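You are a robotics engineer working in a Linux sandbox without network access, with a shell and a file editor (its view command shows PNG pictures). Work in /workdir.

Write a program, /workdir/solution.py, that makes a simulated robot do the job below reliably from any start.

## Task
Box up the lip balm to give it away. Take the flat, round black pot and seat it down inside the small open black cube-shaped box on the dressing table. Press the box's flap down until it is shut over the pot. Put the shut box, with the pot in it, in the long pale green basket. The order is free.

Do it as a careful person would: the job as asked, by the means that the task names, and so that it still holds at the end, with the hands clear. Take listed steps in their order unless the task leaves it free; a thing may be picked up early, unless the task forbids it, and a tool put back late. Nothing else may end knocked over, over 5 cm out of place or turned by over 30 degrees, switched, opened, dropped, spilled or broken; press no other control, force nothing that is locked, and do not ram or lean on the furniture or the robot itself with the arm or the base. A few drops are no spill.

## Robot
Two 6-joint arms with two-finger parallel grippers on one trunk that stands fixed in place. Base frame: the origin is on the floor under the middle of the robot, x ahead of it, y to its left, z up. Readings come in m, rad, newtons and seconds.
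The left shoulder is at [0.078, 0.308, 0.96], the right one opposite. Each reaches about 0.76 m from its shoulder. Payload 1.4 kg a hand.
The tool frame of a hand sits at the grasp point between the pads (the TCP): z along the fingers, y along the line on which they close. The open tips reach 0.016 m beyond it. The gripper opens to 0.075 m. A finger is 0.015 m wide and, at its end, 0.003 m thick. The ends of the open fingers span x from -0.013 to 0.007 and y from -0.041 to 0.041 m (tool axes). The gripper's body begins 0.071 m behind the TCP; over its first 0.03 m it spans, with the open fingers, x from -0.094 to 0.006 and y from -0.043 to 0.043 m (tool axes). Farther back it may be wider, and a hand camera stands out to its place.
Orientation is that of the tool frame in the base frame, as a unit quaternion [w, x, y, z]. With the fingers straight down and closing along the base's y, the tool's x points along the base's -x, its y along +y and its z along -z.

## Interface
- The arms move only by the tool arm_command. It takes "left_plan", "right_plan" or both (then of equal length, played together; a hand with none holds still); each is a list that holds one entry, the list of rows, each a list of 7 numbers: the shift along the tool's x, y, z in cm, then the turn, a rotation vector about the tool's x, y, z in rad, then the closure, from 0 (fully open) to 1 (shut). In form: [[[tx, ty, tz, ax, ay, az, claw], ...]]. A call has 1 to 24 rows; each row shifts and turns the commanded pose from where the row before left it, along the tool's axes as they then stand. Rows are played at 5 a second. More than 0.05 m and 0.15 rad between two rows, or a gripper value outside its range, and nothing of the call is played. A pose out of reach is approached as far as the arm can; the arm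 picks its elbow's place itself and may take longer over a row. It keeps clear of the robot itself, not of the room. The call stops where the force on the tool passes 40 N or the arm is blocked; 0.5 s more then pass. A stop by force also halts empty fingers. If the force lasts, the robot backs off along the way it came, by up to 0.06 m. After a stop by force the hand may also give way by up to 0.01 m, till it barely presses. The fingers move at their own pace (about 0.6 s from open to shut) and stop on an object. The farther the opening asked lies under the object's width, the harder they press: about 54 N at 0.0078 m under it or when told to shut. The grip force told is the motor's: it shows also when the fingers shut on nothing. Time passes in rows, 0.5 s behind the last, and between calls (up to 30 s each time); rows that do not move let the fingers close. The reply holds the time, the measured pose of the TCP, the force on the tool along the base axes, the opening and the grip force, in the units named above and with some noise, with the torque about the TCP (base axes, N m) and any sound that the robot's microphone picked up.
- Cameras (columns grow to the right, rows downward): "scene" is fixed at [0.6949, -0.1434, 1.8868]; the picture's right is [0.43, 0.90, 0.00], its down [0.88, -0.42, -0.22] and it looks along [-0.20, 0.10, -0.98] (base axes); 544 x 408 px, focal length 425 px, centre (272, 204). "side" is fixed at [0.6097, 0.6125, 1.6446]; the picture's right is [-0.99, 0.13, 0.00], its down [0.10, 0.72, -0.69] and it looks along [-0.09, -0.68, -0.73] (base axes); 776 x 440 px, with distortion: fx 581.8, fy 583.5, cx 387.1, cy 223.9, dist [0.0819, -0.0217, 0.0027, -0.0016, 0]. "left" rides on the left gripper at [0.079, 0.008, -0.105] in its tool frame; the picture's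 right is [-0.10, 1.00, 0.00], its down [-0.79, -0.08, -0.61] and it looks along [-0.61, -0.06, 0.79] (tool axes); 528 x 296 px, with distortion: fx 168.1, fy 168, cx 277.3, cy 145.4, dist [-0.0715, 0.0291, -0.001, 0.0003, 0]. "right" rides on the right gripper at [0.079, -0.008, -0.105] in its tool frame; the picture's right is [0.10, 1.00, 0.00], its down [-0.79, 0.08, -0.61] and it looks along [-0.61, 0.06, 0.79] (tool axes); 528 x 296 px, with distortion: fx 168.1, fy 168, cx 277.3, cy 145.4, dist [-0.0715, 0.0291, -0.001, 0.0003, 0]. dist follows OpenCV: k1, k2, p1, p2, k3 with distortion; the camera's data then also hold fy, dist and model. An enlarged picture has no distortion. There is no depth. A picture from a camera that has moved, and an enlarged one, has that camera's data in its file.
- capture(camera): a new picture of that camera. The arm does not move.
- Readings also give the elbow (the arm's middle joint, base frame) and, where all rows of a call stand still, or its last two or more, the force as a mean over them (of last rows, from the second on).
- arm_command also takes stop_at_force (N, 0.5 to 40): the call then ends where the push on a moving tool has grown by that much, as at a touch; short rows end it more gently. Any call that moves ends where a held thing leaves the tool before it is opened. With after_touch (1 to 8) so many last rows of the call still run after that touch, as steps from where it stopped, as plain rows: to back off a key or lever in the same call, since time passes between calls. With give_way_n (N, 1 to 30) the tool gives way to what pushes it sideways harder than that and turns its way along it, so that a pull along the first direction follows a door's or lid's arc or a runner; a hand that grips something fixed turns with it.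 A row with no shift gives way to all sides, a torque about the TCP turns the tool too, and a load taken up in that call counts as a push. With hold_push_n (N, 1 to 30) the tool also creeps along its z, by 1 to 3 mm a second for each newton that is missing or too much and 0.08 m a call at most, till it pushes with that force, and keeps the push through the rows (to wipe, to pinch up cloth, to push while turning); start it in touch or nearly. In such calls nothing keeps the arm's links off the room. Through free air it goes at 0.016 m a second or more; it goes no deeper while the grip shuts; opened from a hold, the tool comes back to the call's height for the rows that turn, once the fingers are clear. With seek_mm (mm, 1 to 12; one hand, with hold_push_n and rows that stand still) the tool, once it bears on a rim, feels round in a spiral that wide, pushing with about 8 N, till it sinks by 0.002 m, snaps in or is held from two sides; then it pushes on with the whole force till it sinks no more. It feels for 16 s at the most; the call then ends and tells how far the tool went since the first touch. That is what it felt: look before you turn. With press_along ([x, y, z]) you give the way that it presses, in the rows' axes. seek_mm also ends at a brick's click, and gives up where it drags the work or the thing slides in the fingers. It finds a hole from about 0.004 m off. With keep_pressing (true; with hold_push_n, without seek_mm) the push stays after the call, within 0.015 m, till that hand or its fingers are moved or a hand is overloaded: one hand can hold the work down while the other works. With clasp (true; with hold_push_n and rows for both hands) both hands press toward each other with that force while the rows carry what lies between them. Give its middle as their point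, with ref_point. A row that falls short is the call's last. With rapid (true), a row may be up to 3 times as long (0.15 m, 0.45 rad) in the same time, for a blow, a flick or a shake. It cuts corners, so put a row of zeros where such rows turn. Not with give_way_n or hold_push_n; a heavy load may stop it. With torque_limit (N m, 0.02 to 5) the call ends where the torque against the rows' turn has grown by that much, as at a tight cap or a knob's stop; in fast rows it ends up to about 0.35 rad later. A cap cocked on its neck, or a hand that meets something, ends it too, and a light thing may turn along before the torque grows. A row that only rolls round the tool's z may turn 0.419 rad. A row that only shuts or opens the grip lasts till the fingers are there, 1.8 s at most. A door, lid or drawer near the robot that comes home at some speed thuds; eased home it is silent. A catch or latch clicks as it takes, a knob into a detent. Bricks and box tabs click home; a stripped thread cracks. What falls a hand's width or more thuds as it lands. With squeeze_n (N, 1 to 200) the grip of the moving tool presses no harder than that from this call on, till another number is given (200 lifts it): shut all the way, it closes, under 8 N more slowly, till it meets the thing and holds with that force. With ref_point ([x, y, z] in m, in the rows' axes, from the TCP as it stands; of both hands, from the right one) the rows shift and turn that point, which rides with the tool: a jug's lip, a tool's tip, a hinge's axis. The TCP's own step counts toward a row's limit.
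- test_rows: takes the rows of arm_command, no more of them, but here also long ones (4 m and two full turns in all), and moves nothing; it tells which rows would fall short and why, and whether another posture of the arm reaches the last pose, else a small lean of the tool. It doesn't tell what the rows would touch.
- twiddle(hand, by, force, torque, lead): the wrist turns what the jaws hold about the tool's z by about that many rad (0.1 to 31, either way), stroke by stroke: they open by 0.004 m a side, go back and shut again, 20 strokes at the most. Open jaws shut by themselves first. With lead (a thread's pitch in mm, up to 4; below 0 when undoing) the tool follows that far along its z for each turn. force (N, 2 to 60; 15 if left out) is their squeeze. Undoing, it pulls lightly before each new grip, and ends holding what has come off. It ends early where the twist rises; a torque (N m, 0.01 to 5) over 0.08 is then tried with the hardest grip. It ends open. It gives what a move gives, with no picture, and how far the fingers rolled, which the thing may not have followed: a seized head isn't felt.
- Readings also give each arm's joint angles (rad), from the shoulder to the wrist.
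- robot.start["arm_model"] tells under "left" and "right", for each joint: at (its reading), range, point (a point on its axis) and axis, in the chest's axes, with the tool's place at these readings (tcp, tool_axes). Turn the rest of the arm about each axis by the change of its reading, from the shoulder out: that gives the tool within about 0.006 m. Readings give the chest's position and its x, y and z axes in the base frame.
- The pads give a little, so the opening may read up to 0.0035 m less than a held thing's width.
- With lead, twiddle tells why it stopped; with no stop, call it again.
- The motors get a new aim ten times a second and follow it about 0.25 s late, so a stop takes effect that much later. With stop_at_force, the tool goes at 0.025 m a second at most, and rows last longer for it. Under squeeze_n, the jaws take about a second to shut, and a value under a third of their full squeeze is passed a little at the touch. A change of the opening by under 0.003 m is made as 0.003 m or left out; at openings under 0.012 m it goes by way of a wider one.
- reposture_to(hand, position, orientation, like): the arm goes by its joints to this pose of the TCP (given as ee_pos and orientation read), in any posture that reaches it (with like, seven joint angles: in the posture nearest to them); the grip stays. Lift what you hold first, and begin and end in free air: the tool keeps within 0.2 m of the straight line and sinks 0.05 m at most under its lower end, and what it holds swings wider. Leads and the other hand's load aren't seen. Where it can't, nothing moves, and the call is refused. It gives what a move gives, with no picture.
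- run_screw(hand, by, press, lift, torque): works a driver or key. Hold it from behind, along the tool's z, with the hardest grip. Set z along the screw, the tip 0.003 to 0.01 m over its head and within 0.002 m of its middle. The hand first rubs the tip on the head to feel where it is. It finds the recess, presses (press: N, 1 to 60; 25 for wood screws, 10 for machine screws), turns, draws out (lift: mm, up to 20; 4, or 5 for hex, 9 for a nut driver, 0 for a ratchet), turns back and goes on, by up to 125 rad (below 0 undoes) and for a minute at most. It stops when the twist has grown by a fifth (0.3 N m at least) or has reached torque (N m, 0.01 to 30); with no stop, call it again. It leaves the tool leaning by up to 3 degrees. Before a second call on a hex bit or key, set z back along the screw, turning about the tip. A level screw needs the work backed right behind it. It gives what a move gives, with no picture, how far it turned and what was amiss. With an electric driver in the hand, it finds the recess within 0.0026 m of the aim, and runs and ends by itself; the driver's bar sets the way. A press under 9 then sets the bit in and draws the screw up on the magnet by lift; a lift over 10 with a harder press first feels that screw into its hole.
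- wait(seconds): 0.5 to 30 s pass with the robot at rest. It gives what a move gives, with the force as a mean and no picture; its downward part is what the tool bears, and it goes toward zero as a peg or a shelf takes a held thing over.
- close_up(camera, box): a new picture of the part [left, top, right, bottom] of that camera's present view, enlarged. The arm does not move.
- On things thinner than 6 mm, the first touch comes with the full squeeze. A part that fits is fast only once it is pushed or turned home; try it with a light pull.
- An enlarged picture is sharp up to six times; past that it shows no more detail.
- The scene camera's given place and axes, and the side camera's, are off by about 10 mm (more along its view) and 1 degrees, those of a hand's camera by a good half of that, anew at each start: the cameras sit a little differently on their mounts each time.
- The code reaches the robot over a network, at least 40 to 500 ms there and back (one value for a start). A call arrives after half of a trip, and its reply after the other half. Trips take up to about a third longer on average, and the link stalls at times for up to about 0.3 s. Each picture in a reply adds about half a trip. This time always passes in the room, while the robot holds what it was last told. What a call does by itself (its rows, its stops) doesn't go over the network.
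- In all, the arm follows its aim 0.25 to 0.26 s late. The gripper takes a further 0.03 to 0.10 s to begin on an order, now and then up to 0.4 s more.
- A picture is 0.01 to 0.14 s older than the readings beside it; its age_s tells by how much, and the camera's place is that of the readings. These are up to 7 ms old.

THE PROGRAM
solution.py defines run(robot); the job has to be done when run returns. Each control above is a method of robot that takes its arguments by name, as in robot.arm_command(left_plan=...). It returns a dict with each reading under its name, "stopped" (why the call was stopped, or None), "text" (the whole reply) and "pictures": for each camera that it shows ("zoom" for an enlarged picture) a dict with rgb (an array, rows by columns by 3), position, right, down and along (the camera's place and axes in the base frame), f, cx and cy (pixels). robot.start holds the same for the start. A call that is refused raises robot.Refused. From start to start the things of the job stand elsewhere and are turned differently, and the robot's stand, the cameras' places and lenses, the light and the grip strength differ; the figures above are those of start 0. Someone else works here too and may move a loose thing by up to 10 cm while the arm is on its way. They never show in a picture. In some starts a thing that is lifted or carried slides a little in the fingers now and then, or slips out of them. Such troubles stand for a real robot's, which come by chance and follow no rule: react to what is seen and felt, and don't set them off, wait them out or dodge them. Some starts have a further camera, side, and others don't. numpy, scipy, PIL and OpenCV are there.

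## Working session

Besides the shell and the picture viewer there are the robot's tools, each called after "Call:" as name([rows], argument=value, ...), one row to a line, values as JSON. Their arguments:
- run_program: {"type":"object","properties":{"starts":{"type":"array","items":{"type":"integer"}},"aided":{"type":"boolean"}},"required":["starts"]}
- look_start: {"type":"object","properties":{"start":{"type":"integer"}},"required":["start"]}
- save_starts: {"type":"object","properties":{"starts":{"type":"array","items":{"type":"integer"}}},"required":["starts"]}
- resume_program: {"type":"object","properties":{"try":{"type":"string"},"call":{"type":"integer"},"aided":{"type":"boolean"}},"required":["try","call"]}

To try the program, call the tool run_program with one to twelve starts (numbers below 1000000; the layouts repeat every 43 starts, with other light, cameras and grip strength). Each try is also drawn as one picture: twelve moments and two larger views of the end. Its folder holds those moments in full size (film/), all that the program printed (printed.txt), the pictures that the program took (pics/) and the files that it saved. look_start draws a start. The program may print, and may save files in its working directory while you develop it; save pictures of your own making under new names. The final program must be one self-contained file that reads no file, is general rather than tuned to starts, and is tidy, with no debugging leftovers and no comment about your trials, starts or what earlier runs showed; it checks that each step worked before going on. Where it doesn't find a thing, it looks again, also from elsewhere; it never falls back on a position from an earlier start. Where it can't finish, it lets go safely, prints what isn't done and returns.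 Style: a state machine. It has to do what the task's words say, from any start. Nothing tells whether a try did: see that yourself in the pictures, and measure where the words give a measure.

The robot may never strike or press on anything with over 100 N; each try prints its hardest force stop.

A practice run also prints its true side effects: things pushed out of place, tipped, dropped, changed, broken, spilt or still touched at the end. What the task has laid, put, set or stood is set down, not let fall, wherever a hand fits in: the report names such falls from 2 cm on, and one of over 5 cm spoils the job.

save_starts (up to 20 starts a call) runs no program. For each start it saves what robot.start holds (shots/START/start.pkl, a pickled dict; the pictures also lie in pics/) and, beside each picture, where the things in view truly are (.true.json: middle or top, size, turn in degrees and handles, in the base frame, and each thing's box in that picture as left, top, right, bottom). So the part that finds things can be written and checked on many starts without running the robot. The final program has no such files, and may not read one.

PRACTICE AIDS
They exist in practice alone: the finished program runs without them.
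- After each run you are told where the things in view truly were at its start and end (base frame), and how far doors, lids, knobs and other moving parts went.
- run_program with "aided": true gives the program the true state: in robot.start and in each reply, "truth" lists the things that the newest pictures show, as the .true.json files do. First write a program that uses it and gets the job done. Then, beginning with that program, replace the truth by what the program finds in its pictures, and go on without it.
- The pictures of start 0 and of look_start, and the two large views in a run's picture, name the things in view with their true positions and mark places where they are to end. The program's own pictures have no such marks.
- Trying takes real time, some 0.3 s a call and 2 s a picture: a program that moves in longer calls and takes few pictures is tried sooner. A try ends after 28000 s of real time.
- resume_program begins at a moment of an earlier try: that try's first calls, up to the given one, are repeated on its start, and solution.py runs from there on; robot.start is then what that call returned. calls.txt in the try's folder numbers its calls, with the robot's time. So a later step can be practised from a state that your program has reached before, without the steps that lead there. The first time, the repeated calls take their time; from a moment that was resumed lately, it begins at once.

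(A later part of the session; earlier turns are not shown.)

```bash
cd /workdir && cat src/50_plan.py
```

```text
# ------------------------------------------------------------------ planning
# A plan's cost grows as reach and clearance get tight; it is infinite where they give out.

SPARE, TIGHT_SPARE, LET_GO = 0.028, 0.011, 0.008
Plan = namedtuple("Plan", "cost arm grip width spare goal", defaults=[np.inf, None, None, None, SPARE, None])
PITCHES = np.radians([10, 20, 25, 30, 35, 40, 45, 50, 55, 60, 65])
SWINGS = np.radians(np.arange(-60, 61, 10))
SKEWS = np.radians([0, -10, 10, -20, 20])
TILTS = np.radians([0, -5, 5, -10, 10, -16, 16])
ONE_MOVE = 1.5
POT_DEPTH = 0.015
POT_HOVER, BOX_HOVER, BASKET_HOVER, SEAT_HOVER = 0.05, 0.035, 0.07, 0.085


def hand_points(opening):
    """Points all over the fingers, the gripper's body and its camera."""
    levels = np.array([16, 13, 7, 1, -5, -11, -20, -29, -38, -50, -62]) / 1000
    _, front, back, inner, outer = (np.interp(-levels, -FINGER[:, 0], column) for column in FINGER.T)
    fingers = [np.stack([front + (back - front) * part, side * (opening / 2 + face), levels], 1)
               for part in (0, 0.3, 0.65, 1) for face in (inner, outer) for side in (-1, 1)]
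    body = corners([-0.094, -0.045, 0.006], np.linspace(-1, 1, 5) * (opening / 2 + 0.03), [-0.071, -0.1])
    stalk = corners([0.02, 0.04, 0.06], [-0.01, 0.01], [-0.116])
    camera = corners([0.073, 0.097], [-0.019, 0, 0.019], [-0.129, -0.105])
    return np.vstack(fingers + [body, stalk, camera])


def laden(grip, opening):
    """The hand's points together with those of its load, save for the load's foot."""
    sides = [-BOX_HALF, 0, BOX_HALF]
    return np.vstack([hand_points(opening), carry(inverse(grip), corners(sides, sides, [0.012, BOX_HEIGHT]))])


def hand_at(x, y, z, heading, pitch):
    """The tool's pose with the fingertips' lowest corner at this place."""
    R = tool_axes(heading, pitch)
    return frame(R, np.stack(np.broadcast_arrays(x, y, z), -1) - R @ FINGERTIP)


def pitch_of(T):
    return np.arccos(np.clip(-T[..., 2, 2], -1, 1))


def pinch(margin, plenty):
    return np.where(margin > 0.0015, np.maximum(plenty / np.maximum(margin, 0.0015) - 1, 0), np.inf)


def cheapest(plans):
    return min(plans, key=lambda plan: plan.cost, default=Plan())


def pot_grip(heading, pitch):
    return hand_at(-0.0015 * np.cos(heading), -0.0015 * np.sin(heading), POT_HEIGHT - POT_DEPTH, heading, pitch)


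def box_grips(width):
    """Kinds of grip across the box or on one wall, heading along x, and a cost for each."""
    if width == WALL_WIDTH:
        pitch, height, inset = grid(PITCHES, [0.029, 0.032], [0, 0.004, 0.008])
        return hand_at(inset, 0, height, 0, pitch), (pitch / 1.2) ** 2 + height * 60
    pitch, height, inset = grid(PITCHES, [0.018, 0.026, 0.032], [-0.008, 0, 0.008])
    liking = (pitch / 1.2) ** 2 + ((height - 0.022) / 0.012) ** 2 + (inset / 0.012) ** 2
    return hand_at(inset, 0, height, 0, pitch), liking


def flap_path(angle):
    """Where the fingertip goes, in the box's frame: behind the flap and round with it till it is shut."""
    arc = [HINGE + 0.037 * flap_axes(a)[0] for a in np.linspace(angle, 0, int(angle / 0.2) + 2)]
    behind = flap_axes(angle)[1]
    return np.array([arc[0] + 0.018 * np.r_[behind[:2], max(behind[2], 0.1)]] + arc)


class Planner:
    def __init__(self, table):
        self.table, self.placings = table, {}

    def rate(self, arm, poses, points, blocks, hover, plenty=0.012):
        """The cost of coming down to each of these poses from `hover` above it."""
        poses = np.stack([arm.above(poses, hover * part) for part in (0, 0.3, 1)], 1)
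        cost = pinch(arm.joints_for(poses)[1].min(1), plenty)
        for some in np.array_split(np.flatnonzero(cost < np.inf), len(cost) // 300 + 1):
            gaps = self.table.gaps(carry(poses[some], points), blocks)
            cost[some] += pinch(gaps.min(1), 0.01).sum(1)
        return cost + (wrap(yaw_of(poses[:, 0]) + np.pi - arm.bearing(poses[:, 0, :3, 3])) / 1.2) ** 2

    def route(self, arm, goal, points, blocks):
        """Joint angles on the way to a goal, with the shoulder raised no more than it takes to keep clear."""
        best = -np.inf, None
        for first, last in sorted(zip(*grid(*[[0, 0.04, 0.08, 0.13, 0.2, 0.3]] * 2)), key=sum):
            stops = np.array([arm.q, arm.q - SHOULDER * first, goal - SHOULDER * last, goal])
            poses = arm.pose_at(np.vstack([np.linspace(a, b, n) for a, b, n in zip(stops, stops[1:], (5, 40, 5))]))
            gaps = self.table.gaps(carry(poses, points), blocks)
            away = np.linalg.norm(poses[:, None, :2, 3] - poses[[0, -1], :2, 3], axis=-1)
            needed = np.minimum((gaps[[0, -1]] + 0.15 * away[..., None]).min(1), 0.022)
            best = max(best, ((gaps - needed).min(), stops[1:]), key=lambda pair: pair[0])
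            if best[0] > -0.002:
                break
        return best[1]

    @staticmethod
    def vantage(arm, place, way):
        """A pose from which the hand's camera has a good view of a place; there are three ways."""
        back, height, pitch, swing = [(0.09, 0.13, 0.5, 0), (0.05, 0.15, 0.3, 0.5), (0.12, 0.12, 0.65, -0.5)][way]
        heading, more = arm.bearing(place) + swing, np.arange(0, 0.3, 0.01)
        poses = hand_at(place[0] - (back + more) * np.cos(heading), place[1] - (back + more) * np.sin(heading),
                        TABLE + height, heading, pitch + more)
        return poses[np.minimum(arm.joints_for(poses)[1], 0.012).argmax()]

    def lookout(self, arm, pose, place, hover, blocks):
        """A pose over this one, and much like it, from which the hand's camera has a clear view of a place."""
        up, back, nod = grid(np.linspace(0, 0.075, 6), np.linspace(0, 0.06, 5), np.linspace(0, 0.48, 7))
        over, heading = arm.above(pose, hover), yaw_of(pose) + np.pi
        x, y, z = carry(over, FINGERTIP[None])[0]
        poses = hand_at(x - back * np.cos(heading), y - back * np.sin(heading), z + up, heading, pitch_of(over) - nod)
        joints, room = arm.joints_for(poses)
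        gaps = self.table.gaps(carry(poses, hand_points(arm.opening)), blocks)
        cost = abs(joints - arm.joints_for(pose)[0]).sum(1) + 4 * self.table.hidden(poses @ arm.mount, place)
        return poses[np.argmin(cost + pinch(room, 0.003) + pinch(gaps, 0.004).sum(1))]

    def take_pot(self, arm, pot, blocks):
        """The best grip on the pot for each pitch. Near a wall the fingers open less."""
        swing, pitch = grid(np.radians(np.arange(-100, 101, 10)), PITCHES)
        grips = pot_grip(arm.bearing(pot[:3, 3]) + swing - yaw_of(pot), pitch)
        plans = [Plan()] * len(PITCHES)
        for spare, extra in ((SPARE, 0), (TIGHT_SPARE, 2)):
            points = np.vstack([hand_points(POT_WIDTH + spare), hand_points(POT_WIDTH + spare / 3)])
            costs = self.rate(arm, pot @ grips, points, blocks, POT_HOVER) + ((pitch - 0.5) / 0.5) ** 2 + extra
            for index, (cost, grip) in enumerate(zip(costs, grips)):
                plans[index % len(plans)] = cheapest([plans[index % len(plans)], Plan(cost, arm, grip, POT_WIDTH, spare)])
        return plans

    def seat_pot(self, arm, box, angle, pitches=PITCHES):
        """The best way down into the box, as a heading in the box's frame, for each pitch."""
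        swing, pitch = grid(SWINGS, pitches)
        heading = arm.bearing(box[:3, 3]) + swing - yaw_of(box)
        poses = box @ raised(pot_grip(heading, pitch), BOX_HEIGHT + POT_DEPTH - POT_HEIGHT + 0.002)
        cost = self.rate(arm, poses, hand_points(POT_WIDTH + LET_GO), box_blocks(box, angle)[:1], SEAT_HOVER, 0.02)
        cost[cost < np.inf] += 5 * self.table.hidden(poses[cost < np.inf] @ arm.mount, box[:3, 3])
        cost = (cost + 2 * swing ** 2).reshape(len(SWINGS), -1)
        return cost.min(0), heading.reshape(cost.shape)[cost.argmin(0), 0]

    def pack(self, arm, takings, box, angle):
        seatings = self.seat_pot(arm, box, angle)[0]
        return cheapest(plan._replace(cost=plan.cost + 2 * cost) for plan, cost in zip(takings, seatings))

    def shut(self, arm, box, angle):
        """How to hold the closed fingers that press the flap down; `grip` is their path."""
        swing, pitch = grid(SWINGS[::2], PITCHES[1:])
        tips = flap_path(angle)
        paths = hand_at(*tips.T, (arm.bearing(box[:3, 3]) + swing - yaw_of(box))[:, None], pitch[:, None])
        points = hand_points(0.002)
        cost = np.maximum(self.rate(arm, box @ paths[:, 0], points, box_blocks(box, angle), BOX_HOVER),
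                          self.rate(arm, box @ paths[:, -1], points, [], BOX_HOVER)) + ((pitch - 0.5) / 0.5) ** 2
        return Plan(cost.min(), arm, paths[cost.argmin()])

    def take_box(self, arm, box, angle, blocks, extra=0):
        """The best grip on the box for each face and pitch. From the side, an open
        flap is in the way of a grip across the box, so the front wall is pinched."""
        plans = []
        for face in range(4):
            width = WALL_WIDTH if face % 2 and angle > 0 else BOX_WIDTH
            kinds, liking = box_grips(width)
            grips = upright((width - BOX_WIDTH) / 2, 0, 0, face * np.pi / 2 + SKEWS) @ kinds[:, None]
            cost = self.rate(arm, box @ grips.reshape(-1, 4, 4), hand_points(width + SPARE),
                             box_blocks(box, angle, width == WALL_WIDTH) + blocks, BOX_HOVER)
            cost = cost.reshape(len(kinds), -1) + (liking + extra)[:, None] + (SKEWS / 0.14) ** 2
            for c, poses in zip(cost.reshape(len(PITCHES), -1), grips.reshape(len(PITCHES), -1, 4, 4)):
                plans.append(Plan(c.min(), arm, poses[c.argmin()], width))
        return [plan for plan in plans if plan.cost < np.inf]

    def put_in_basket(self, way):
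        """Where in the basket the box is best set down when held this way."""
        along, side, askew, drop = grid(np.linspace(-0.075, 0.075, 7), np.arange(4) * np.pi / 2,
                                        np.radians([0, -9, 9]), [0, 0.012])
        goals = self.table.basket.pose @ upright(along, 0, BASKET_FLOOR + drop, side + askew)
        cost = self.rate(way.arm, goals @ way.grip, laden(way.grip, BOX_WIDTH + LET_GO), [], BASKET_HOVER) + 250 * drop
        return way._replace(cost=way.cost + cost.min(), goal=goals[cost.argmin()])

    def put_back(self, way, origin, blocks):
        """Where to set a load down again: where it came from, or on bare table near there."""
        goals = np.concatenate([origin[None], self.stands([], {})[0]])
        far = np.linalg.norm(goals[:, :2, 3] - origin[:2, 3], axis=1) / 0.05
        some = np.argsort(far + pinch(way.arm.joints_for(goals @ way.grip)[1], 0.012))[:60]
        cost = far[some] + self.rate(way.arm, goals[some] @ way.grip, laden(way.grip, way.width + LET_GO), blocks, BOX_HOVER)
        return way._replace(cost=way.cost + cost.min(), goal=goals[some[cost.argmin()]])

    def deliver(self, arm, box):
        if arm not in self.placings:
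            self.placings[arm] = np.array([self.put_in_basket(Plan(0, arm, grip)).cost for grip in box_grips(BOX_WIDTH)[0]])
        if self.placings[arm].min() == np.inf:
            return Plan()
        return cheapest(self.take_box(arm, box, 0, [], self.placings[arm]))

    @property
    def least_placing(self):
        return min((cost.min() for cost in self.placings.values()), default=0)

    def work_left(self, arms, takings, box, angle):
        """The cost of the rest of the job, were the box to stand here."""
        cost = cheapest(self.pack(arm, takings[arm], box, angle) for arm in takings).cost if takings else 0
        if cost < np.inf and angle > 0:
            cost += cheapest(self.shut(arm, box, angle) for arm in arms).cost
        return cost + cheapest(self.deliver(arm, box) for arm in arms).cost if cost < np.inf else cost

    def stands(self, arms, takings):
        """Poses for the box on bare table, and a rough cost of working on it there."""
        x, y, yaw = grid(np.arange(0.36, 0.75, 0.015), np.arange(-0.4, 0.4, 0.02), np.radians(np.arange(0, 360, 15)))
        poses = upright(x, y, TABLE, yaw)
        places = poses[:, :3, 3]
        free = self.table.free_around(places)
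        rough = 2 * pinch(free - 0.037, 0.02) + np.maximum(0.1 - free, 0) * 10
        for arm in arms:
            rough = rough + (np.maximum(np.linalg.norm(places[:, :2] - arm.base[:2], axis=1) - 0.54, 0) / 0.06) ** 2
        if takings:
            packer = min(takings, key=lambda arm: cheapest(takings[arm]).cost)
            rough = rough + (wrap(yaw - packer.bearing(places)) / 0.7) ** 2
        return poses[rough < 40], rough[rough < 40]

    def move_box(self, arms, takings, box, angle, blocks):
        grips = [plan for arm in arms for plan in self.take_box(arm, box, angle, blocks)]
        return self.best_stand(arms, takings, grips, angle, blocks) if grips else Plan()

    def best_stand(self, arms, takings, grips, angle, blocks):
        """Where to carry the box with one of these grips, for the rest of the job to go best."""
        goals, rough = self.stands(arms, takings)
        estimate = np.array([plan.cost + pinch(plan.arm.joints_for(goals @ plan.grip)[1], 0.012) for plan in grips])
        points, plans = [laden(plan.grip, plan.width + SPARE) for plan in grips], []
        for index in np.argsort(estimate.min(0) + rough)[:600]:
            goal = goals[index]
            costs = {i: grips[i].cost + self.rate(grips[i].arm, (goal @ grips[i].grip)[None], points[i], blocks, BOX_HOVER)[0]
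                     for i in estimate[:, index].argsort()[:5]}
            carrying = cheapest(grips[i]._replace(cost=cost, goal=goal) for i, cost in costs.items())
            if carrying.cost < np.inf:
                # A poor stand is no dead end: the box can be moved on from there.
                rest = min(self.work_left(arms, takings, goal, angle), self.least_placing + ONE_MOVE * 3 + rough[index])
                plans.append(carrying._replace(cost=carrying.cost + rough[index] / 2 + rest))
            if len(plans) == 20:
                break
        return cheapest(plans)
```

```bash
cd /workdir && cat src/60_job.py
```

```text
# ------------------------------------------------------------------- the job

Load = namedtuple("Load", "arm thing width held")
Sighting = namedtuple("Sighting", "share thing filled")
QUARTERS = upright(0, 0, 0, np.arange(4) * np.pi / 2)
ANY_FLAP = np.radians([0, 20, 45, 75, 105, 130])
MOST_SETBACKS, MOST_MOVES = 10, 4


def good(found):
    return found.hits >= 40 and found.share >= 0.5


def levelled(pose, z):
    return upright(*pose[:2, 3], z, yaw_of(pose))


class Job:
    """The state machine. Each state does its step, checks it, and returns the next state."""

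    def __init__(self, robot):
        self.robot = robot
        self.arms = [Arm(robot, "left"), Arm(robot, "right")]
        self.table = self.planner = self.plan = self.pot = self.box = self.last_box = self.load = None
        self.packed = self.pressed = self.shut = self.delivered = False
        self.setbacks = self.moves = 0
        self.trouble = None

    def run(self):
        state = self.survey
        while state:
            try:
                state = state()
            except (Trouble, self.robot.Refused) as trouble:
                self.trouble, self.setbacks = trouble, self.setbacks + 1
                if isinstance(trouble, Slipped):
                    self.load = None
                state = self.recover if self.setbacks < MOST_SETBACKS else self.give_up

    # ---- states

    def survey(self):
        """Map the table with the arms out of the way."""
        for arm in self.arms:
            self.park(arm)
        picture = self.robot.capture(camera="scene")["pictures"]["scene"]
        view = View(picture, camera_pose(picture))
        self.last_box, self.pot, self.box = self.box or self.last_box, None, None
        self.table = Table(view)
        self.planner = Planner(self.table)
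        self.spot_things(view, partial(close_up, self.robot, "scene", view.pose), 0)
        return self.search if self.missing() else self.take_stock

    def search(self):
        """Look from elsewhere for what the scene camera does not show."""
        for eye in self.other_eyes():
            self.spot_things(eye([0.62, 0, TABLE], 9), eye, 0.025)
            if not self.missing():
                return self.take_stock
        raise Trouble(f"the {self.missing()} is not in sight")

    def take_stock(self):
        self.delivered = self.packed and self.shut and self.table.basket.holds(self.box.place)
        if self.delivered:
            return self.finish
        if self.shut and not self.packed:
            self.trouble = "the flap fell shut on the empty box"
            return self.give_up
        self.recognise_box()
        lost = any(arm.seen_at is None for arm in self.arms)
        return self.get_bearings if lost or self.box.votes is not None else self.choose

    def get_bearings(self):
        """Tie the arms to the map at the box, and see on which side its hinge is."""
        by_distance = sorted(self.arms, key=lambda arm: np.linalg.norm(self.box.place - arm.base))
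        for arm in by_distance:
            if arm.seen_at is None or self.box.votes is not None:
                self.inspect(arm, self.box)
                self.park(arm)
        return self.survey

    def choose(self):
        """Take the next step where the box stands, or move it first if that is better."""
        planner, box = self.planner, self.box
        takings = self.takings()
        if self.pot and not takings:
            raise Trouble("no hand can get at the pot")
        cost = planner.work_left(self.arms, takings, box.pose, box.angle)
        if self.moves < MOST_MOVES and cost > planner.least_placing + ONE_MOVE + 1:
            self.plan = planner.move_box(self.arms, takings, box.pose, box.angle, self.blocks(box))
            if self.plan.cost + ONE_MOVE * (1 + self.moves / 3) < cost:
                return self.move_box
        if self.pot:
            state, plans = self.fetch_pot, [planner.pack(arm, takings[arm], box.pose, box.angle) for arm in takings]
        elif not self.shut:
            state, plans = self.shut_flap, [planner.shut(arm, box.pose, box.angle) for arm in self.arms]
        else:
            state, plans = self.deliver, [planner.deliver(arm, box.pose) for arm in self.arms]
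        self.plan = self.feasible(cheapest(plans), "work on the box")
        return state

    def move_box(self):
        arm, box, takings = self.plan.arm, self.box, self.takings()
        self.inspect(arm, box)
        self.take(self.plan, box, BOX_HOVER)
        self.moves += 1
        plan = self.planner.best_stand(self.arms, takings, self.ways_held(), box.angle, self.blocks(box))
        self.set_down(self.feasible(plan, "stand the box elsewhere"), BOX_HOVER, SPARE)
        return self.survey

    def fetch_pot(self):
        arm = self.plan.arm
        self.inspect(arm, self.box)
        self.inspect(arm, self.pot)
        takings = self.planner.take_pot(arm, self.pot.pose, self.box.blocks())
        plan = self.planner.pack(arm, takings, self.box.pose, self.box.angle)
        self.take(self.feasible(plan, "bring the pot into the box"), self.pot, POT_HOVER)
        return self.seat_pot

    def seat_pot(self):
        arm, box = self.load.arm, self.box
        for count in range(4):
            self.travel(arm, arm.above(self.over_box(), SEAT_HOVER))
            self.feel_load()
            self.travel(arm, arm.above(self.over_box(), 0.04))
            self.look(arm, box, far=count == 0, touched=count > 0)
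            arm.descend(arm.above(self.over_box(), 0.011))
            if self.line_up_pot() and self.lower_pot():
                self.let_go(LET_GO, 0.06)
                self.packed, self.pot = True, None
                return self.survey
            arm.rise(0.04)
        raise Trouble("the pot does not go into the box")

    def shut_flap(self):
        arm, box = self.plan.arm, self.box
        self.inspect(arm, box)
        arm.grip(0.002)
        for _ in range(3):
            path = self.feasible(self.planner.shut(arm, box.pose, box.angle), "press the flap").grip
            self.travel(arm, arm.above(box.pose @ path[-1], 0.06))
            self.look(arm, box)
            path = box.pose @ path
            self.travel(arm, arm.above(path[0], 0.022))
            arm.descend(path[0])
            self.pressed, arm.clicked = True, False
            arm.follow(raised(path[1:], 0.001))
            while not arm.clicked and arm.lead[1] < 0.035 and arm.pose[2, 3] > path[-1, 2, 3] - 0.007:
                arm.dip(0.006)
            arm.rise(0.05)
            self.look(arm, box, touched=True, angles=ANY_FLAP, likely=0)
            if box.angle < (0.3 if arm.clicked else 0.05):
                self.shut, box.angle = True, 0
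                return self.survey
        raise Trouble("the flap does not stay shut")

    def deliver(self):
        arm, box, basket = self.plan.arm, self.box, self.table.basket
        self.inspect(arm, basket)
        self.inspect(arm, box)
        self.planner = Planner(self.table)
        self.take(self.feasible(self.planner.deliver(arm, box.pose), "deliver the box"), box, BOX_HOVER)
        plan = self.in_basket()
        self.travel(arm, arm.above(plan.goal @ plan.grip, BASKET_HOVER))
        self.look(arm, basket)
        self.feel_load()
        self.set_down(self.in_basket(), BASKET_HOVER, LET_GO)
        return self.survey

    def recover(self):
        """Put back what is held, get the hands clear, and start over from a new survey."""
        if self.load and self.holds():
            thing = self.load.thing
            self.load.arm.rise(0.03)
            plan = cheapest(self.planner.put_back(way, thing.pose, self.blocks(thing)) for way in self.ways_held())
            self.set_down(self.feasible(plan, f"put the {thing.name} back"), BASKET_HOVER, LET_GO)
        self.load = None
        return self.survey

    def give_up(self):
        for step in [self.recover, self.lay_down] + [partial(self.park, arm) for arm in self.arms]:
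            with suppress(Trouble, self.robot.Refused):
                step()
        steps = {"put the pot in the box": self.packed, "shut the flap": self.shut,
                 "put the box in the green basket": self.delivered}
        print(f"Not done: {'; '.join(step for step, done in steps.items() if not done)}. Last, {self.trouble}.")

    def finish(self):
        print("Done: the pot is in the shut box, and the box is in the green basket.")

    # ---- seeing

    def missing(self):
        found = {"green basket": self.table.basket, "box": self.box, "pot": self.pot or self.packed}
        return " and the ".join(name for name, thing in found.items() if not thing)

    def other_eyes(self):
        """Further ways to get a view of a point: the side camera, then each hand's from high up."""
        if "side" in self.robot.start["pictures"]:
            yield partial(close_up, self.robot, "side", camera_pose(self.robot.start["pictures"]["side"]))
        for arm in self.arms:
            arm.grip(FULL_OPENING)
            for heading in (-0.75 * arm.side, 0):
                out = arm.base[:2] + 0.45 * np.array([np.cos(heading), np.sin(heading)])
                self.travel(arm, hand_at(*out, TABLE + 0.19, heading, 0.3))
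                yield arm.view_map
            self.park(arm)

    def spot_things(self, view, eye, doubt):
        """Put on the map what a view shows and is not on it yet; `eye` gives close-ups."""
        table, top = self.table, self.table.inward > 0
        found = {}
        if table.basket is None:
            score, pose = find_green_basket(view, top)
            table.basket = Basket(pose, doubt) if score > 0.02 else None
        spots = list(dark_spots(view, top))
        if self.last_box and all(np.linalg.norm(spot - self.last_box.place) > 0.012 for spot in spots):
            spots.append(self.last_box.place)
        for spot in spots:
            sighting = self.identify(eye(spot + 0.025 * UP, 0.16), spot, doubt)
            if sighting.share > max(0.6, found.get(sighting.thing.name, sighting._replace(share=0)).share):
                found[sighting.thing.name] = sighting
        if "pot" in found and not self.pot:
            self.pot = found["pot"].thing
        if "box" in found:
            self.box = self.box or found["box"].thing
            self.shut = self.box.angle == 0
            if found["box"].filled is not None and not self.pressed:
                self.packed = found["box"].filled
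        self.packed = self.packed and not self.pot
        table.mark_clutter(filter(None, [self.pot, self.box]))

    def identify(self, view, spot, doubt):
        """Tell the pot from the open and the shut box in a close-up of a dark spot."""
        turned = upright(*spot, np.radians(np.arange(0, 360, 15)))
        ajar = self.last_box.angle if self.last_box and self.last_box.angle else FLAP_OPEN
        fits = []
        for kind, angle, guesses, sides in ((Box, ajar, turned, 4), (Box, 0, turned[:6], 1), (Pot, 0, turned[:1], 1)):
            pose = max((match(view, kind.shape_at(angle), guess, 0.012) for guess in guesses), key=lambda m: m[0])[1]
            fits += [kind(pose).fit(view, pose @ quarter, angle, 0.012, 0.015) for quarter in QUARTERS[:sides]]
        shares = np.array([found.share for found in fits])
        shares[4] += 0.1 if self.shut else -0.1 if self.pressed else -0.3
        best = np.argmax(shares)
        if fits[best].hits < 40:
            return Sighting(0, Pot(None), None)
        middle = view.project(carry(fits[best].pose, 0.025 * UP[None]))
        floor = self.table.floor_at(spot)
        pose = upright(*view.on_level(middle, floor + 0.025)[0, :2], floor, yaw_of(fits[best].pose))
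        thing = (Pot if best == 5 else Box)(pose, doubt)
        thing.angle = ajar if best < 4 else 0
        if best >= 4:
            return Sighting(shares[best], thing, None)
        thing.votes = np.roll(shares[:4], -best)
        return Sighting(shares[best], thing, Box.filled(view, fits[best].pose))

    def recognise_box(self):
        """A box that stands where it was left has its hinge where it was."""
        box, last = self.box, self.last_box
        if last is None:
            return
        change = wrap(yaw_of(last.pose) - yaw_of(box.pose))
        if np.linalg.norm(box.place - last.place) > 0.02 + box.spread[0] or abs(wrap(change, np.pi / 2)) > 0.3:
            for arm in self.arms:
                arm.forget()
        elif last.votes is None:
            box.pose, box.votes = box.pose @ QUARTERS[round(change / (np.pi / 2)) % 4], None

    def inspect(self, arm, thing):
        """Look at a thing from well above, and from elsewhere if it isn't made out."""
        for other in self.arms:
            if other is not arm:
                self.park(other)
        if arm.closure > 0:
            arm.grip(FULL_OPENING)
        for way in range(3):
            self.travel(arm, self.planner.vantage(arm, thing.place, way))
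            if not arm.calibrated:
                arm.calibrate()
            with suppress(Unseen):
                if arm.calibrated:
                    doubtful = thing is self.box and self.pressed and not self.shut
                    return self.look(arm, thing, far=True, angles=ANY_FLAP if doubtful else None)
        arm.forget()
        raise Trouble(f"the {arm.name} camera does not find the {thing.name}")

    def sight(self, arm, thing, guesses, spread):
        """A close-up by a hand's camera, and the fit of each guess (pose, angle) in it."""
        back = inverse(arm.pose)
        view = arm.view(carry(back @ thing.pose, np.array([[0, 0, thing.height / 2]]))[0], thing.span + 2 * spread)
        if self.load:
            view.cover(placed(self.load.held, self.load.thing.shape_at(self.load.thing.angle)), 4)
        return [thing.fit(view, back @ pose, angle, spread) for pose, angle in guesses]

    def look(self, arm, thing, far=False, touched=False, angles=None, likely=None):
        """Bring the arm's bearings and the thing's place up to date from where the hand is."""
        votes = thing.votes if thing is self.box and thing.votes is not None else [0]
        likely = thing.angle if likely is None else likely
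        sides, angles = grid(np.arange(len(votes)), [likely] if angles is None else angles)
        poses = thing.pose @ QUARTERS[sides]
        reach = 0.035 if arm.seen_at is None or thing.spread[0] > 0.02 else 0.015 if far else 0.008
        fits = self.sight(arm, thing, zip(poses, angles), reach)
        scores = [found.share + votes[side] / 2 - 0.03 * abs(angle - likely) for found, side, angle in zip(fits, sides, angles)]
        best = np.argmax(scores)
        if not good(fits[best]):
            raise Unseen(f"the {arm.name} camera does not find the {thing.name}")
        spread = np.maximum(thing.spread, [0.008, 0.008, 0, 0, 0, 0.2]) if touched else thing.spread
        pose = arm.learn(fits[best], poses[best], spread)
        if pose is None:
            arm.forget()
            raise Trouble(f"the {thing.name} is not where it was")
        thing.pose, thing.spread = levelled(pose, thing.place[2]), np.minimum(thing.spread, Pot.spread)
        if thing is self.box:
            thing.angle, thing.votes = 0 if self.shut else max(fits[best].angle, 0.01), None

    def holds(self):
        return self.load.width - 0.006 < self.load.arm.opening < self.load.width + 0.016

    def feel_load(self):
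        """Check that the load is still held, and see how it sits in the fingers."""
        arm, thing, _, held = self.load
        view = arm.view(carry(held, np.array([[0, 0, 0.02]]))[0], thing.span)
        if thing is self.pot:
            view.cover(placed(inverse(arm.pose) @ self.box.pose, box_shape(self.box.angle)), 6)
        guesses = [from_step(np.r_[0, 0, 0, 0, pivot, 0]) @ held for pivot in (0, -0.15, 0.15, -0.3, 0.3)]
        fits = [fit(view, thing.shape_at, pose, thing.angle, [0.005] * 3 + [0.06, 0.06, *thing.freedom])
                for pose in guesses]
        found = max(fits, key=lambda found: found.hits * (1.1 if found is fits[0] else 1))
        if not self.holds() or not good(found):
            if self.load.width == WALL_WIDTH:
                self.let_go(SPARE, 0.05)
            raise Trouble(f"the {thing.name} is not held properly")
        self.load = self.load._replace(held=found.pose)
        if carry(inverse(found.pose), FINGERTIP[None])[0, 2] > thing.top - 0.004:
            raise Trouble(f"the {thing.name} has slid to the very fingertips")

    # ---- moving

    def blocks(self, *left_out):
        return [part for thing in (self.pot, self.box) if thing and thing not in left_out for part in thing.blocks()]

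    def takings(self):
        """The hands that can take the pot, with their grips on it."""
        takings = {arm: self.planner.take_pot(arm, self.pot.pose, self.box.blocks()) for arm in self.arms if self.pot}
        return {arm: grips for arm, grips in takings.items() if cheapest(grips).cost < np.inf}

    @staticmethod
    def feasible(plan, purpose):
        if plan.cost == np.inf:
            raise Trouble(f"there is no way to {purpose}")
        return plan

    def travel(self, arm, pose):
        goal, room = arm.joints_for(pose)
        if room < -0.003:
            raise Trouble(f"a pose is out of the {arm.name} arm's reach")
        self.travel_joints(arm, goal)

    def travel_joints(self, arm, goal):
        points, blocks = hand_points(arm.opening), self.blocks()
        if self.load:
            points = np.vstack([laden(inverse(self.load.held), arm.opening), self.load.held[:3, 3]])
            blocks = self.blocks(self.load.thing)
        arm.run_joints(self.planner.route(arm, goal, points, blocks) if self.planner else [goal])

    def park(self, arm):
        if abs(arm.q - PARKED).max() > 0.1:
            if carry(arm.pose, FINGERTIP[None])[0, 2] < TABLE + 0.07:
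                arm.grip(min(arm.opening + LET_GO, FULL_OPENING))
                arm.rise(0.06)
            self.travel_joints(arm, PARKED)

    def take(self, plan, thing, hover):
        arm = plan.arm
        arm.grip(plan.width + plan.spare)
        self.travel(arm, self.planner.lookout(arm, thing.pose @ plan.grip, thing.place, hover, self.blocks()))
        self.look(arm, thing)
        goal = thing.pose @ plan.grip
        if np.linalg.norm(arm.pose[:2, 3] - goal[:2, 3]) > 0.012 or pitch_of(arm.pose) < pitch_of(goal) - 0.03:
            self.travel(arm, arm.above(goal, hover))
        arm.descend(goal)
        arm.settle(FINGERTIP, carry(goal, FINGERTIP[None])[0], 0.002, 3)
        held = inverse(arm.pose) @ thing.pose
        arm.grip(0, thing.squeeze)
        middle = carry(held, carry(plan.grip, np.zeros((1, 3))))[0]
        self.load = Load(arm, thing, plan.width, moved(held, [0, -middle[1], 0]))
        if not self.holds():
            raise Trouble(f"the fingers missed the {thing.name}")
        arm.rise(0.06 if thing is self.pot else 0.03)
        self.feel_load()

    def ways_held(self):
        """The grip as it is, and with the load tipped a little about the line between the fingers."""
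        arm, _, width, held = self.load
        grip = inverse(held)
        tipped = [from_step(np.r_[0, 0, BOX_HALF * abs(tilt), grip[:3, 1] * tilt]) @ grip for tilt in TILTS]
        return [Plan((tilt / 0.1) ** 2, arm, grip, width) for tilt, grip in zip(TILTS, tipped)]

    def set_down(self, plan, hover, more):
        arm, thing, _, held = self.load
        self.travel(arm, arm.above(plan.goal @ plan.grip, hover))
        arm.descend(plan.goal @ plan.grip)
        thing.pose = levelled(arm.pose @ held, self.table.floor_at(plan.goal[:3, 3]))
        self.let_go(more, 0.07)

    def lay_down(self):
        """Lower what is still held till it touches, and let go."""
        if self.load:
            arm = self.load.arm
            height = (arm.pose @ self.load.held)[2, 3] - TABLE
            with suppress(Trouble):
                arm.run_joints([arm.q + SHOULDER * height / 0.55], stop_at_force=15)
            self.let_go(LET_GO, 0.07)

    def let_go(self, more, height):
        arm, _, width, _ = self.load
        arm.grip(max(width, arm.opening) + more)
        self.load = None
        arm.rise(height)

    def in_basket(self):
        return self.feasible(cheapest(map(self.planner.put_in_basket, self.ways_held())), "set the box in the basket")

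    def over_box(self):
        """The tool's pose at which the pot's base lies level in the box's mouth."""
        grip = inverse(self.load.held)
        cost, heading = self.planner.seat_pot(self.load.arm, self.box.pose, self.box.angle, [pitch_of(grip)])
        self.feasible(Plan(cost[0]), "bring the pot into the box")
        return self.box.pose @ upright(0, 0, BOX_HEIGHT, heading[0] - yaw_of(grip) - np.pi) @ grip

    def line_up_pot(self):
        """Hover just over the mouth till a fresh look shows the pot lined up with it."""
        arm, base = self.load.arm, self.load.held[:3, 3]
        for count in range(7):
            self.look(arm, self.box)
            if arm.settle(base, self.box.place + [0, 0, BOX_HEIGHT - 0.001], 0.0006 + 0.0001 * count, 5, 0.013) and arm.hopping:
                return True
        return False

    def lower_pot(self):
        """Take the pot down till the fingers near the rim; it has gone in if the box kept its place."""
        arm, box, held = self.load.arm, self.box, self.load.held
        rim = box.place + [0, 0, BOX_HEIGHT]
        for _ in range(4):
            height = (arm.pose @ held)[2, 3] - rim[2]
            if height > -0.003:
                arm.dip((height + 0.004) / 0.55)
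        depth = carry(inverse(held), FINGERTIP[None])[0, 2] - 0.002
        arm.run_joints([arm.q + arm.steer(held[:3, 3], rim - [0, 0, depth])])
        found = self.sight(arm, box, [(box.pose, box.angle)], 0.008)[0]
        if not good(found):
            return False
        base = to_step(inverse(found.pose) @ held)
        return abs(base[:2]).max() < 0.0035 and base[2] < BOX_HEIGHT - 0.004


def run(robot):
    Job(robot).run()
```

```bash
cd /workdir && cat src/x_log.py && cat tr.sh pick.py ed.py && cat t_mc.py t_pot.py t_id3.py && ls
```

```text
# ---- dev logging (not part of the final program)
import pickle,sys,time,traceback
np.set_printoptions(precision=1,suppress=True,linewidth=200)
U=np.array([1000,1000,1000,57.3,57.3,57.3]); IMS=[]; LOG=[]; DEV={'truth':{}}
def draw(view,shape,pose,covered):
    im=(255*(view.rgb/255)**.6).astype('u1').copy()
    try:
        w,n,_=outline(view,shape,pose); P=view.project(carry(pose,w@np.vstack([p.points for p in shape]))); o,c=find_edges(view,P,n,2.5)
        for p,oo,cc in zip(P,o,c): cv2.circle(im,(int(p[0]+.5),int(p[1]+.5)),1,(0,255,0) if cc and abs(oo)<.9 else (255,0,0) if cc else (0,100,255),-1)
    except Exception as e: pass
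    return im
def note(im,text):
    im=cv2.resize(im,(int(im.shape[1]*222/im.shape[0]),222),interpolation=cv2.INTER_AREA)[:,:396].copy(); cv2.putText(im,f'{len(IMS)} {text}',(4,14),0,.5,(255,255,0),1); IMS.append(im)
def dump():
    for k in range(0,len(IMS),30):
        ims=IMS[k:k+30]; M=np.zeros((222*((len(ims)+4)//5),396*5,3),'u1')
        for i,im in enumerate(ims): M[222*(i//5):222*(i//5+1),396*(i%5):396*(i%5)+im.shape[1]]=im
        cv2.imwrite(f'm{k//30}.jpg',M[...,::-1])
    pickle.dump(LOG,open('log.pkl','wb'))
FITS=[]; _fit=fit
def fit(view,shape_at,pose,angle,spread):
    F=_fit(view,shape_at,pose,angle,spread); FITS.append((view,shape_at,pose,angle,view.covered,F if F.hits else None,view.pose)); return F
def flush(tag):
    views=[]
    for f in FITS:
        if not any(f[0] is v for v in views): views.append(f[0])
    for v in views:
        fs=[f for f in FITS if f[0] is v]; b=max(fs,key=lambda f:f[5].share if f[5] else -1); F=b[5]
        print('    #%d %s'%(len(IMS),tag),' '.join('%.2f'%f[5].share if f[5] else '-' for f in fs),('hits %d fl %.0f sd %s'%(F.hits,np.degrees(F.angle),np.sqrt(np.diag(F.doubt))[:3]*1000)) if F else '')
        LOG.append(dict(n=len(IMS),tag=tag,jpg=cv2.imencode('.png',v.rgb)[1],f=v.f,c=v.centre+.5,pose=v.pose,cov=np.packbits(b[4]),guess=[(f[2],f[3]) for f in fs],fit=F and tuple(F),truth=dict(DEV['truth'])))
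        note(draw(v,b[1](F.angle if F else b[3]),F.pose if F else b[2],b[4]),tag)
    FITS.clear()
def tr():
    T=DEV['truth']; return ' '.join('%s=%s'%(k.split()[-1],T[k].get('now') if 'flap' in k else (T[k].get('centre'),T[k].get('yaw'),T[k].get('tilt'))) for k in('lip balm pot','lip balm box','lip balm box flap') if k in T)
def dd(T,arm): return 'p%.0f sw%.0f'%(np.degrees(pitch_of(T)),np.degrees(wrap(yaw_of(T)+np.pi-arm.bearing(T[:3,3]))))
def hook(cls,name,before=None,after=None):
    f=getattr(cls,name)
    def g(self,*a,**k):
        if before: before(self,*a,**k)
        try: r=f(self,*a,**k)
        except Exception as e:
            flush(name)
            if not getattr(e,'told',0): print('  !! %s in %s: %s'%(type(e).__name__,name,e)); e.told=1
            raise
        if after: after(self,r,*a,**k)
        return r
    g.__name__=name; setattr(cls,name,g)
for n in('survey','search','get_bearings','choose','move_box','fetch_pot','seat_pot','shut_flap','deliver','recover','give_up','finish'):
    hook(Job,n,lambda j,n=n:print(n.upper(),'t=%.0f real=%.0f'%(DEV.get('t',0),time.time()-DEV['t0']),('%s %.1f w=%s'%(j.plan.arm.name,j.plan.cost,j.plan.width)) if n in('move_box','fetch_pot','shut_flap','deliver') else ''))
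def _id(j,r,*a):
    flush('scene'); b=j.box; print('  pot',j.pot and j.pot.place*1000,'box',b and (b.place*1000,round(np.degrees(yaw_of(b.pose))),round(np.degrees(b.angle)),b.votes is not None and b.votes*100),'packed',j.packed,'shut',j.shut,'|',tr())
hook(Job,'spot_things',after=_id)
_fil=Box.filled
def _filled(v,p): print('    filled %.3f'%np.median(np.r_[0,v.shades(carry(p,square(.008,POT_HEIGHT)))])); return _fil(v,p)
Box.filled=staticmethod(_filled)
hook(Arm,'calibrate',after=lambda a,r:flush('cal '+a.name))
hook(Job,'sight',after=lambda j,r,arm,th,*a:flush(arm.name[0]+' '+th.name))
hook(Arm,'learn',lambda a,F,M,sp:print('      miss',to_step(inverse(M)@a.pose@F.pose)*U,'yaw %.0f'%np.degrees(yaw_of(M))))
def _fl(j): DEV['h']=j.load.held
def _fl2(j,r):
    flush('held'); g=inverse(j.load.held); print('      slid',to_step(inverse(DEV['h'])@j.load.held)*U,'tip',carry(g,FINGERTIP[None])[0]*1000,'pitch %.0f'%np.degrees(pitch_of(g)),'w %.1f'%(j.load.arm.opening*1000),tr())
hook(Job,'feel_load',_fl,_fl2)
hook(Job,'take',lambda j,p,th,h:print('  take',th.name,dd(th.pose@p.grip,p.arm),'tip',carry(p.grip,FINGERTIP[None])[0]*1000))
hook(Job,'set_down',lambda j,p,h,m:print('  set_down',p.goal[:3,3]*1000,dd(p.goal@p.grip,j.load.arm),'cost %.1f tilt %.0f'%(p.cost,np.degrees(pitch_of(p.grip)-pitch_of(inverse(j.load.held))))))
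hook(Job,'let_go',lambda j,*a:print('  let_go at',(j.load.arm.pose@j.load.held)[:3,3]*1000,'in box',(inverse(j.box.pose)@j.load.arm.pose@j.load.held)[:3,3]*1000))
def _st(a,r,p,t,w,n,short=0): m=a.steer(p,t)-SHOULDER*short; print('      settle',r,np.array([m[3]*200,m[4]*200,m[1]*550]),'calls',DEV['n']-DEV['n0'])
hook(Arm,'settle',lambda a,*k:DEV.update(n0=DEV['n']),_st)
def _dip(a,r,x): j=DEV['job']; print('      dip %.1f'%(x*1000),'lead %.0f'%(a.lead[1]*1000),(inverse(j.box.pose)@a.pose@(j.load.held[:,3] if j.load else np.r_[FINGERTIP,1]))[:3]*1000,a.clicked)
hook(Arm,'dip',after=_dip)
def _lp(j,r): F=LOG[-1]['fit']; print('      lowered',r,F and to_step(inverse(F[0])@j.load.held)[:3]*1000,'box moved',F and to_step(inverse(j.box.pose)@j.load.arm.pose@F[0])*U,tr())
hook(Job,'lower_pot',after=_lp)
hook(Job,'over_box',after=lambda j,r:print('  over_box',dd(r,j.load.arm),'hinge rel %.0f'%np.degrees(wrap(yaw_of(j.box.pose)-yaw_of(r)-np.pi))))
class Spy:
    def __init__(s,r): s.r=r; s.start=r.start; s.Refused=r.Refused
    def __getattr__(s,n):
        def g(**k):
            r=getattr(s.r,n)(**k); DEV['n']+=1
            if 't' in r: DEV['t']=r['t']
            if 'truth' in r and r.get('pictures'): DEV['truth']={t['name']:t for t in r['truth']}
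            if n=='capture': LOG.append(dict(tag='capture',pic=r['pictures']['scene'],fit=None,truth=dict(DEV['truth'])))
            if n=='arm_command':
                ex=[l for l in r['text'].split('\n') if not l.startswith(('t:','left_','right_','chest')) and 'joints allow' not in l]
                if ex: print('   says',ex)
            return r
        return g
def run(robot):
    out=sys.stdout; sys.stdout=open('out.txt','w',buffering=1); DEV.update(t0=time.time(),n=0)
    try: DEV['job']=j=Job(Spy(robot)); j.run()
    except Exception: traceback.print_exc(file=sys.stdout)
    finally: flush('end'); dump(); print('setbacks',j.setbacks,'moves',j.moves,'delivered',j.delivered,'calls',DEV['n'],file=out)
#!/bin/bash
# compact trace: states and troubles
for d in runs/$1_start${2:-*}; do echo "== $d"; awk '/^[A-Z_]+ t=/{ if($1!="SURVEY"&&$1!="RECOVER"&&$1!="CHOOSE") printf "%s ", tolower($1) (NF>3?"("substr($4,1,1)" "$5")":"") } /!!/{sub(/^ *!! /,""); printf "\n   !%d %s\n", NR, substr($0,1,130)} /^Done|^Not done|Traceback/{print substr($0,1,80)}' $d/out.txt | awk '{k=$0; sub(/![0-9]+ /,"",k); if(!(k in s)||s[k]<2) print; s[k]++}'; done
# pick.py out run:start:n,n,n ...   -> montage of tiles
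import sys,cv2,numpy as np
T=[]
for a in sys.argv[1:]:
    r,s,ns=a.split(':')
    for n in map(int,ns.split(',')):
        M=cv2.imread(f'/workdir/runs/{r}_start{s}/m{n//30}.jpg'); i=n%30; t=M[222*(i//5):222*(i//5+1),396*(i%5):396*(i%5+1)].copy(); cv2.putText(t,'s'+s,(4,214),0,.5,(0,0,255),1); T.append(t)
c=min(4,len(T))
while len(T)%c: T.append(T[0]*0)
cv2.imwrite('/tmp/a.png',np.vstack([np.hstack(T[k:k+c]) for k in range(0,len(T),c)]))
def sub(f,a,b,n=1):
    s=open('/workdir/src/'+f).read(); assert s.count(a)>=1,(f,a); open('/workdir/src/'+f,'w').write(s.replace(a,b) if n==0 else s.replace(a,b,n))
def between(f,a,b,new):
    s=open('/workdir/src/'+f).read(); i=s.index(a); j=s.index(b,i+1); open('/workdir/src/'+f,'w').write(s[:i]+new+s[j:])
import sys,mock,solution as S,numpy as np
from multiprocessing import Pool
def one(s):
    j=mock.job(s); rng=np.random.default_rng(s); B=j.box.pose; off=j.arms[0].error[6:]; out=[]
    while len(out)<int(sys.argv[1]):
        a=rng.uniform(0,6.283); d=rng.uniform(.04,.1); P=S.upright(*(B[:2,3]+d*np.array([np.cos(a),np.sin(a)])),.75,S.yaw_of(B)+rng.uniform(-.6,.6))
        true=P[:3,3]-off+[0,0,.02]; r=min(np.linalg.norm(true-[.078,k*.308,.96]) for k in(1,-1))
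        if j.table.free_around(P[None,:3,3])[0]<.04 or r>.765: continue
        g=[p for arm in j.arms for p in j.planner.take_box(arm,P,S.FLAP_OPEN,j.pot.blocks())]
        c=S.cheapest(g).cost; w=j.planner.work_left(j.arms,j.takings(),P,S.FLAP_OPEN) if c==np.inf else 0
        out.append((s,*true[:2],np.degrees(S.wrap(S.yaw_of(P))),r,c,w))
    return out
if __name__=='__main__':
    R=np.vstack(Pool(2).map(one,range(43))); bad=R[(R[:,5]==np.inf)&(R[:,6]==np.inf)]
    np.set_printoptions(precision=3,suppress=True); print(len(R),len(bad),(R[:,5]>8).sum()); print(bad[:,:5]); np.save('/tmp/bad.npy',bad)
import sys,mock,solution as S,numpy as np
for s in eval(sys.argv[1]):
    j=mock.job(s); W=j.table.others[0][0]; print('start',s,W[:2,3],np.degrees(S.yaw_of(W)))
    W=S.upright(*W[:3,3],S.wrap(S.yaw_of(W)-np.pi/2,np.pi))
    for x in (.058,.05,.04,.02,0,-.02,-.04,-.05,-.058):
        row=[]
        for y in (.098,.09,.08,.06,0,-.06,-.08,-.09,-.098):
            j.pot.pose=S.upright(*S.carry(W,np.array([[x,y,0]]))[0,:2],.752,0); T=j.takings()
            c=min([(p.cost,np.degrees(S.pitch_of(p.grip)),a.name[0] if p.spare>.02 else "T") for a,t in T.items() for p in t if p.cost<99],default=None)
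            row.append('%5.1f/%2.0f%s'%c if c else '    -    ')
        print('%6.3f'%x,' '.join(row))
import sys,solution as S,ds,types,numpy as np,pickle,os,time,cv2
from multiprocessing import Pool
np.set_printoptions(precision=2,suppress=True,linewidth=200)
def cases(pat):
    seen=set()
    for e in ds.load(S,pat):
        if e['tag']!='scene': continue
        v=e['view'](); h,w=v.tone.shape; T=e['truth']
        if 'lip balm box' not in T or 'lip balm box flap' not in T: continue
        spot=np.r_[e['guess'][-1][0][:2,3],S.TABLE] if 0 else v.on_level([[w/2,h/2]],S.TABLE+.025)[0]-[0,0,.025]
        d={k:np.linalg.norm(spot[:2]-T[k]['centre'][:2]) for k in('lip balm box','lip balm pot') if k in T}
        shut=T['lip balm box flap']['now']<5; inb=T['lip balm box']['centre'][2]>.772
        kind=('basket' if inb else 'shut' if shut else 'box') if d['lip balm box']<.04 else 'pot' if d.get('lip balm pot',1)<.04 else 'other' if min(d.values())>.09 else None
        cam='scene' if v.pose[2,3]>1.75 else 'side' if v.pose[2,3]>1.4 else 'hand'
        key=(e['run'].split('_')[1],kind,tuple(np.round(spot[:2]/.012)),d.get('lip balm pot',1)<.04,cam)
        if key in seen or kind is None: continue
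        seen.add(key); e=dict(e); del e['view']
        yield dict(e=e,kind=kind,cam=cam,spot=spot,shut=shut,full=d.get('lip balm pot',1)<.04)
def view(e):
    v=S.View(dict(rgb=cv2.imdecode(e['jpg'],1),f=e['f'],cx=e['c'][0],cy=e['c'][1]),e['pose'])
    v.covered=np.unpackbits(e['cov'])[:v.tone.size].reshape(v.tone.shape); return v
def one(c):
    e,kind,shut=c['e'],c['kind'],c['shut']; v=view(e); T=e['truth']
    j=types.SimpleNamespace(last_box=None,shut=shut,pressed=shut,table=types.SimpleNamespace(floor_at=lambda p:.75,basket=types.SimpleNamespace(holds=lambda p:kind=='basket')))
    t=time.process_time(); s=S.Job.identify(j,v,c['spot'],0); t=time.process_time()-t
    got=s.thing.name+('0' if s.thing.angle==0 and s.thing.name=='box' else '')
    ye=abs(np.degrees(S.wrap(S.yaw_of(s.thing.pose)-np.radians(T['lip balm box']['yaw']+90),np.pi/2 if shut else 2*np.pi))) if s.share and kind in('box','shut','basket') else 0
    return got,s.share,ye,s.filled,t
if __name__=='__main__':
    C=[c for c in cases(sys.argv[1]) if len(sys.argv)<3 or c['kind'] in sys.argv[2]]; R={}
    for c,(got,sh,ye,fl,t) in zip(C,Pool(2).map(one,C)):
        kind=c['kind']; R.setdefault((c['cam'],kind),[]).append((sh,ye,t))
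        if (kind!='other' and (got!={'box':'box','shut':'box0','pot':'pot','basket':'box0'}[kind] or sh<.7)) or ye>8 or (kind=='other' and sh>.58) or (kind=='box' and fl is not None and fl!=c['full']):
            print(c['e']['run'],c['e']['n'],c['cam'],kind,got,'%.2f yaw %.0f'%(sh,ye),fl,c['full'])
    for k in sorted(R): a=np.array(R[k]); print(k,len(a),np.sort(a[:,0])[[0,len(a)//10,len(a)//2,-1]],'t %.1f'%a[:,2].mean())
build.sh
cal0.py
cal1.py
ds.py
dump.py
ed.py
fit0.py
fits.pkl
kin.py
lay.py
lib0.py
lib1.py
m.py
mk.sh
mock.py
mont.py
pick.py
pics
rect.py
runs
shots
solution.py
src
src_015
src_017
start0
t_bad.py
t_bask.py
t_fit.py
t_hand.py
t_hand2.py
t_id.py
t_id2.py
t_id3.py
t_lid.py
t_lid2.py
t_mc.py
t_plan.py
t_pot.py
t_pot2.py
t_survey.py
t_w.py
tr.sh
v
```

```bash
cd /workdir && ./tr.sh 018 17 | tail -40
```

```text
== runs/018_start17
get_bearings move_box(r 3.2) fetch_pot(l 0.1) seat_pot shut_flap(l 0.4) deliver(r 1.6) get_bearings 
   !135 Trouble in get_bearings: a pose is out of the right arm's reach
search finish Done: the pot is in the shut box, and the box is in the green basket.
```

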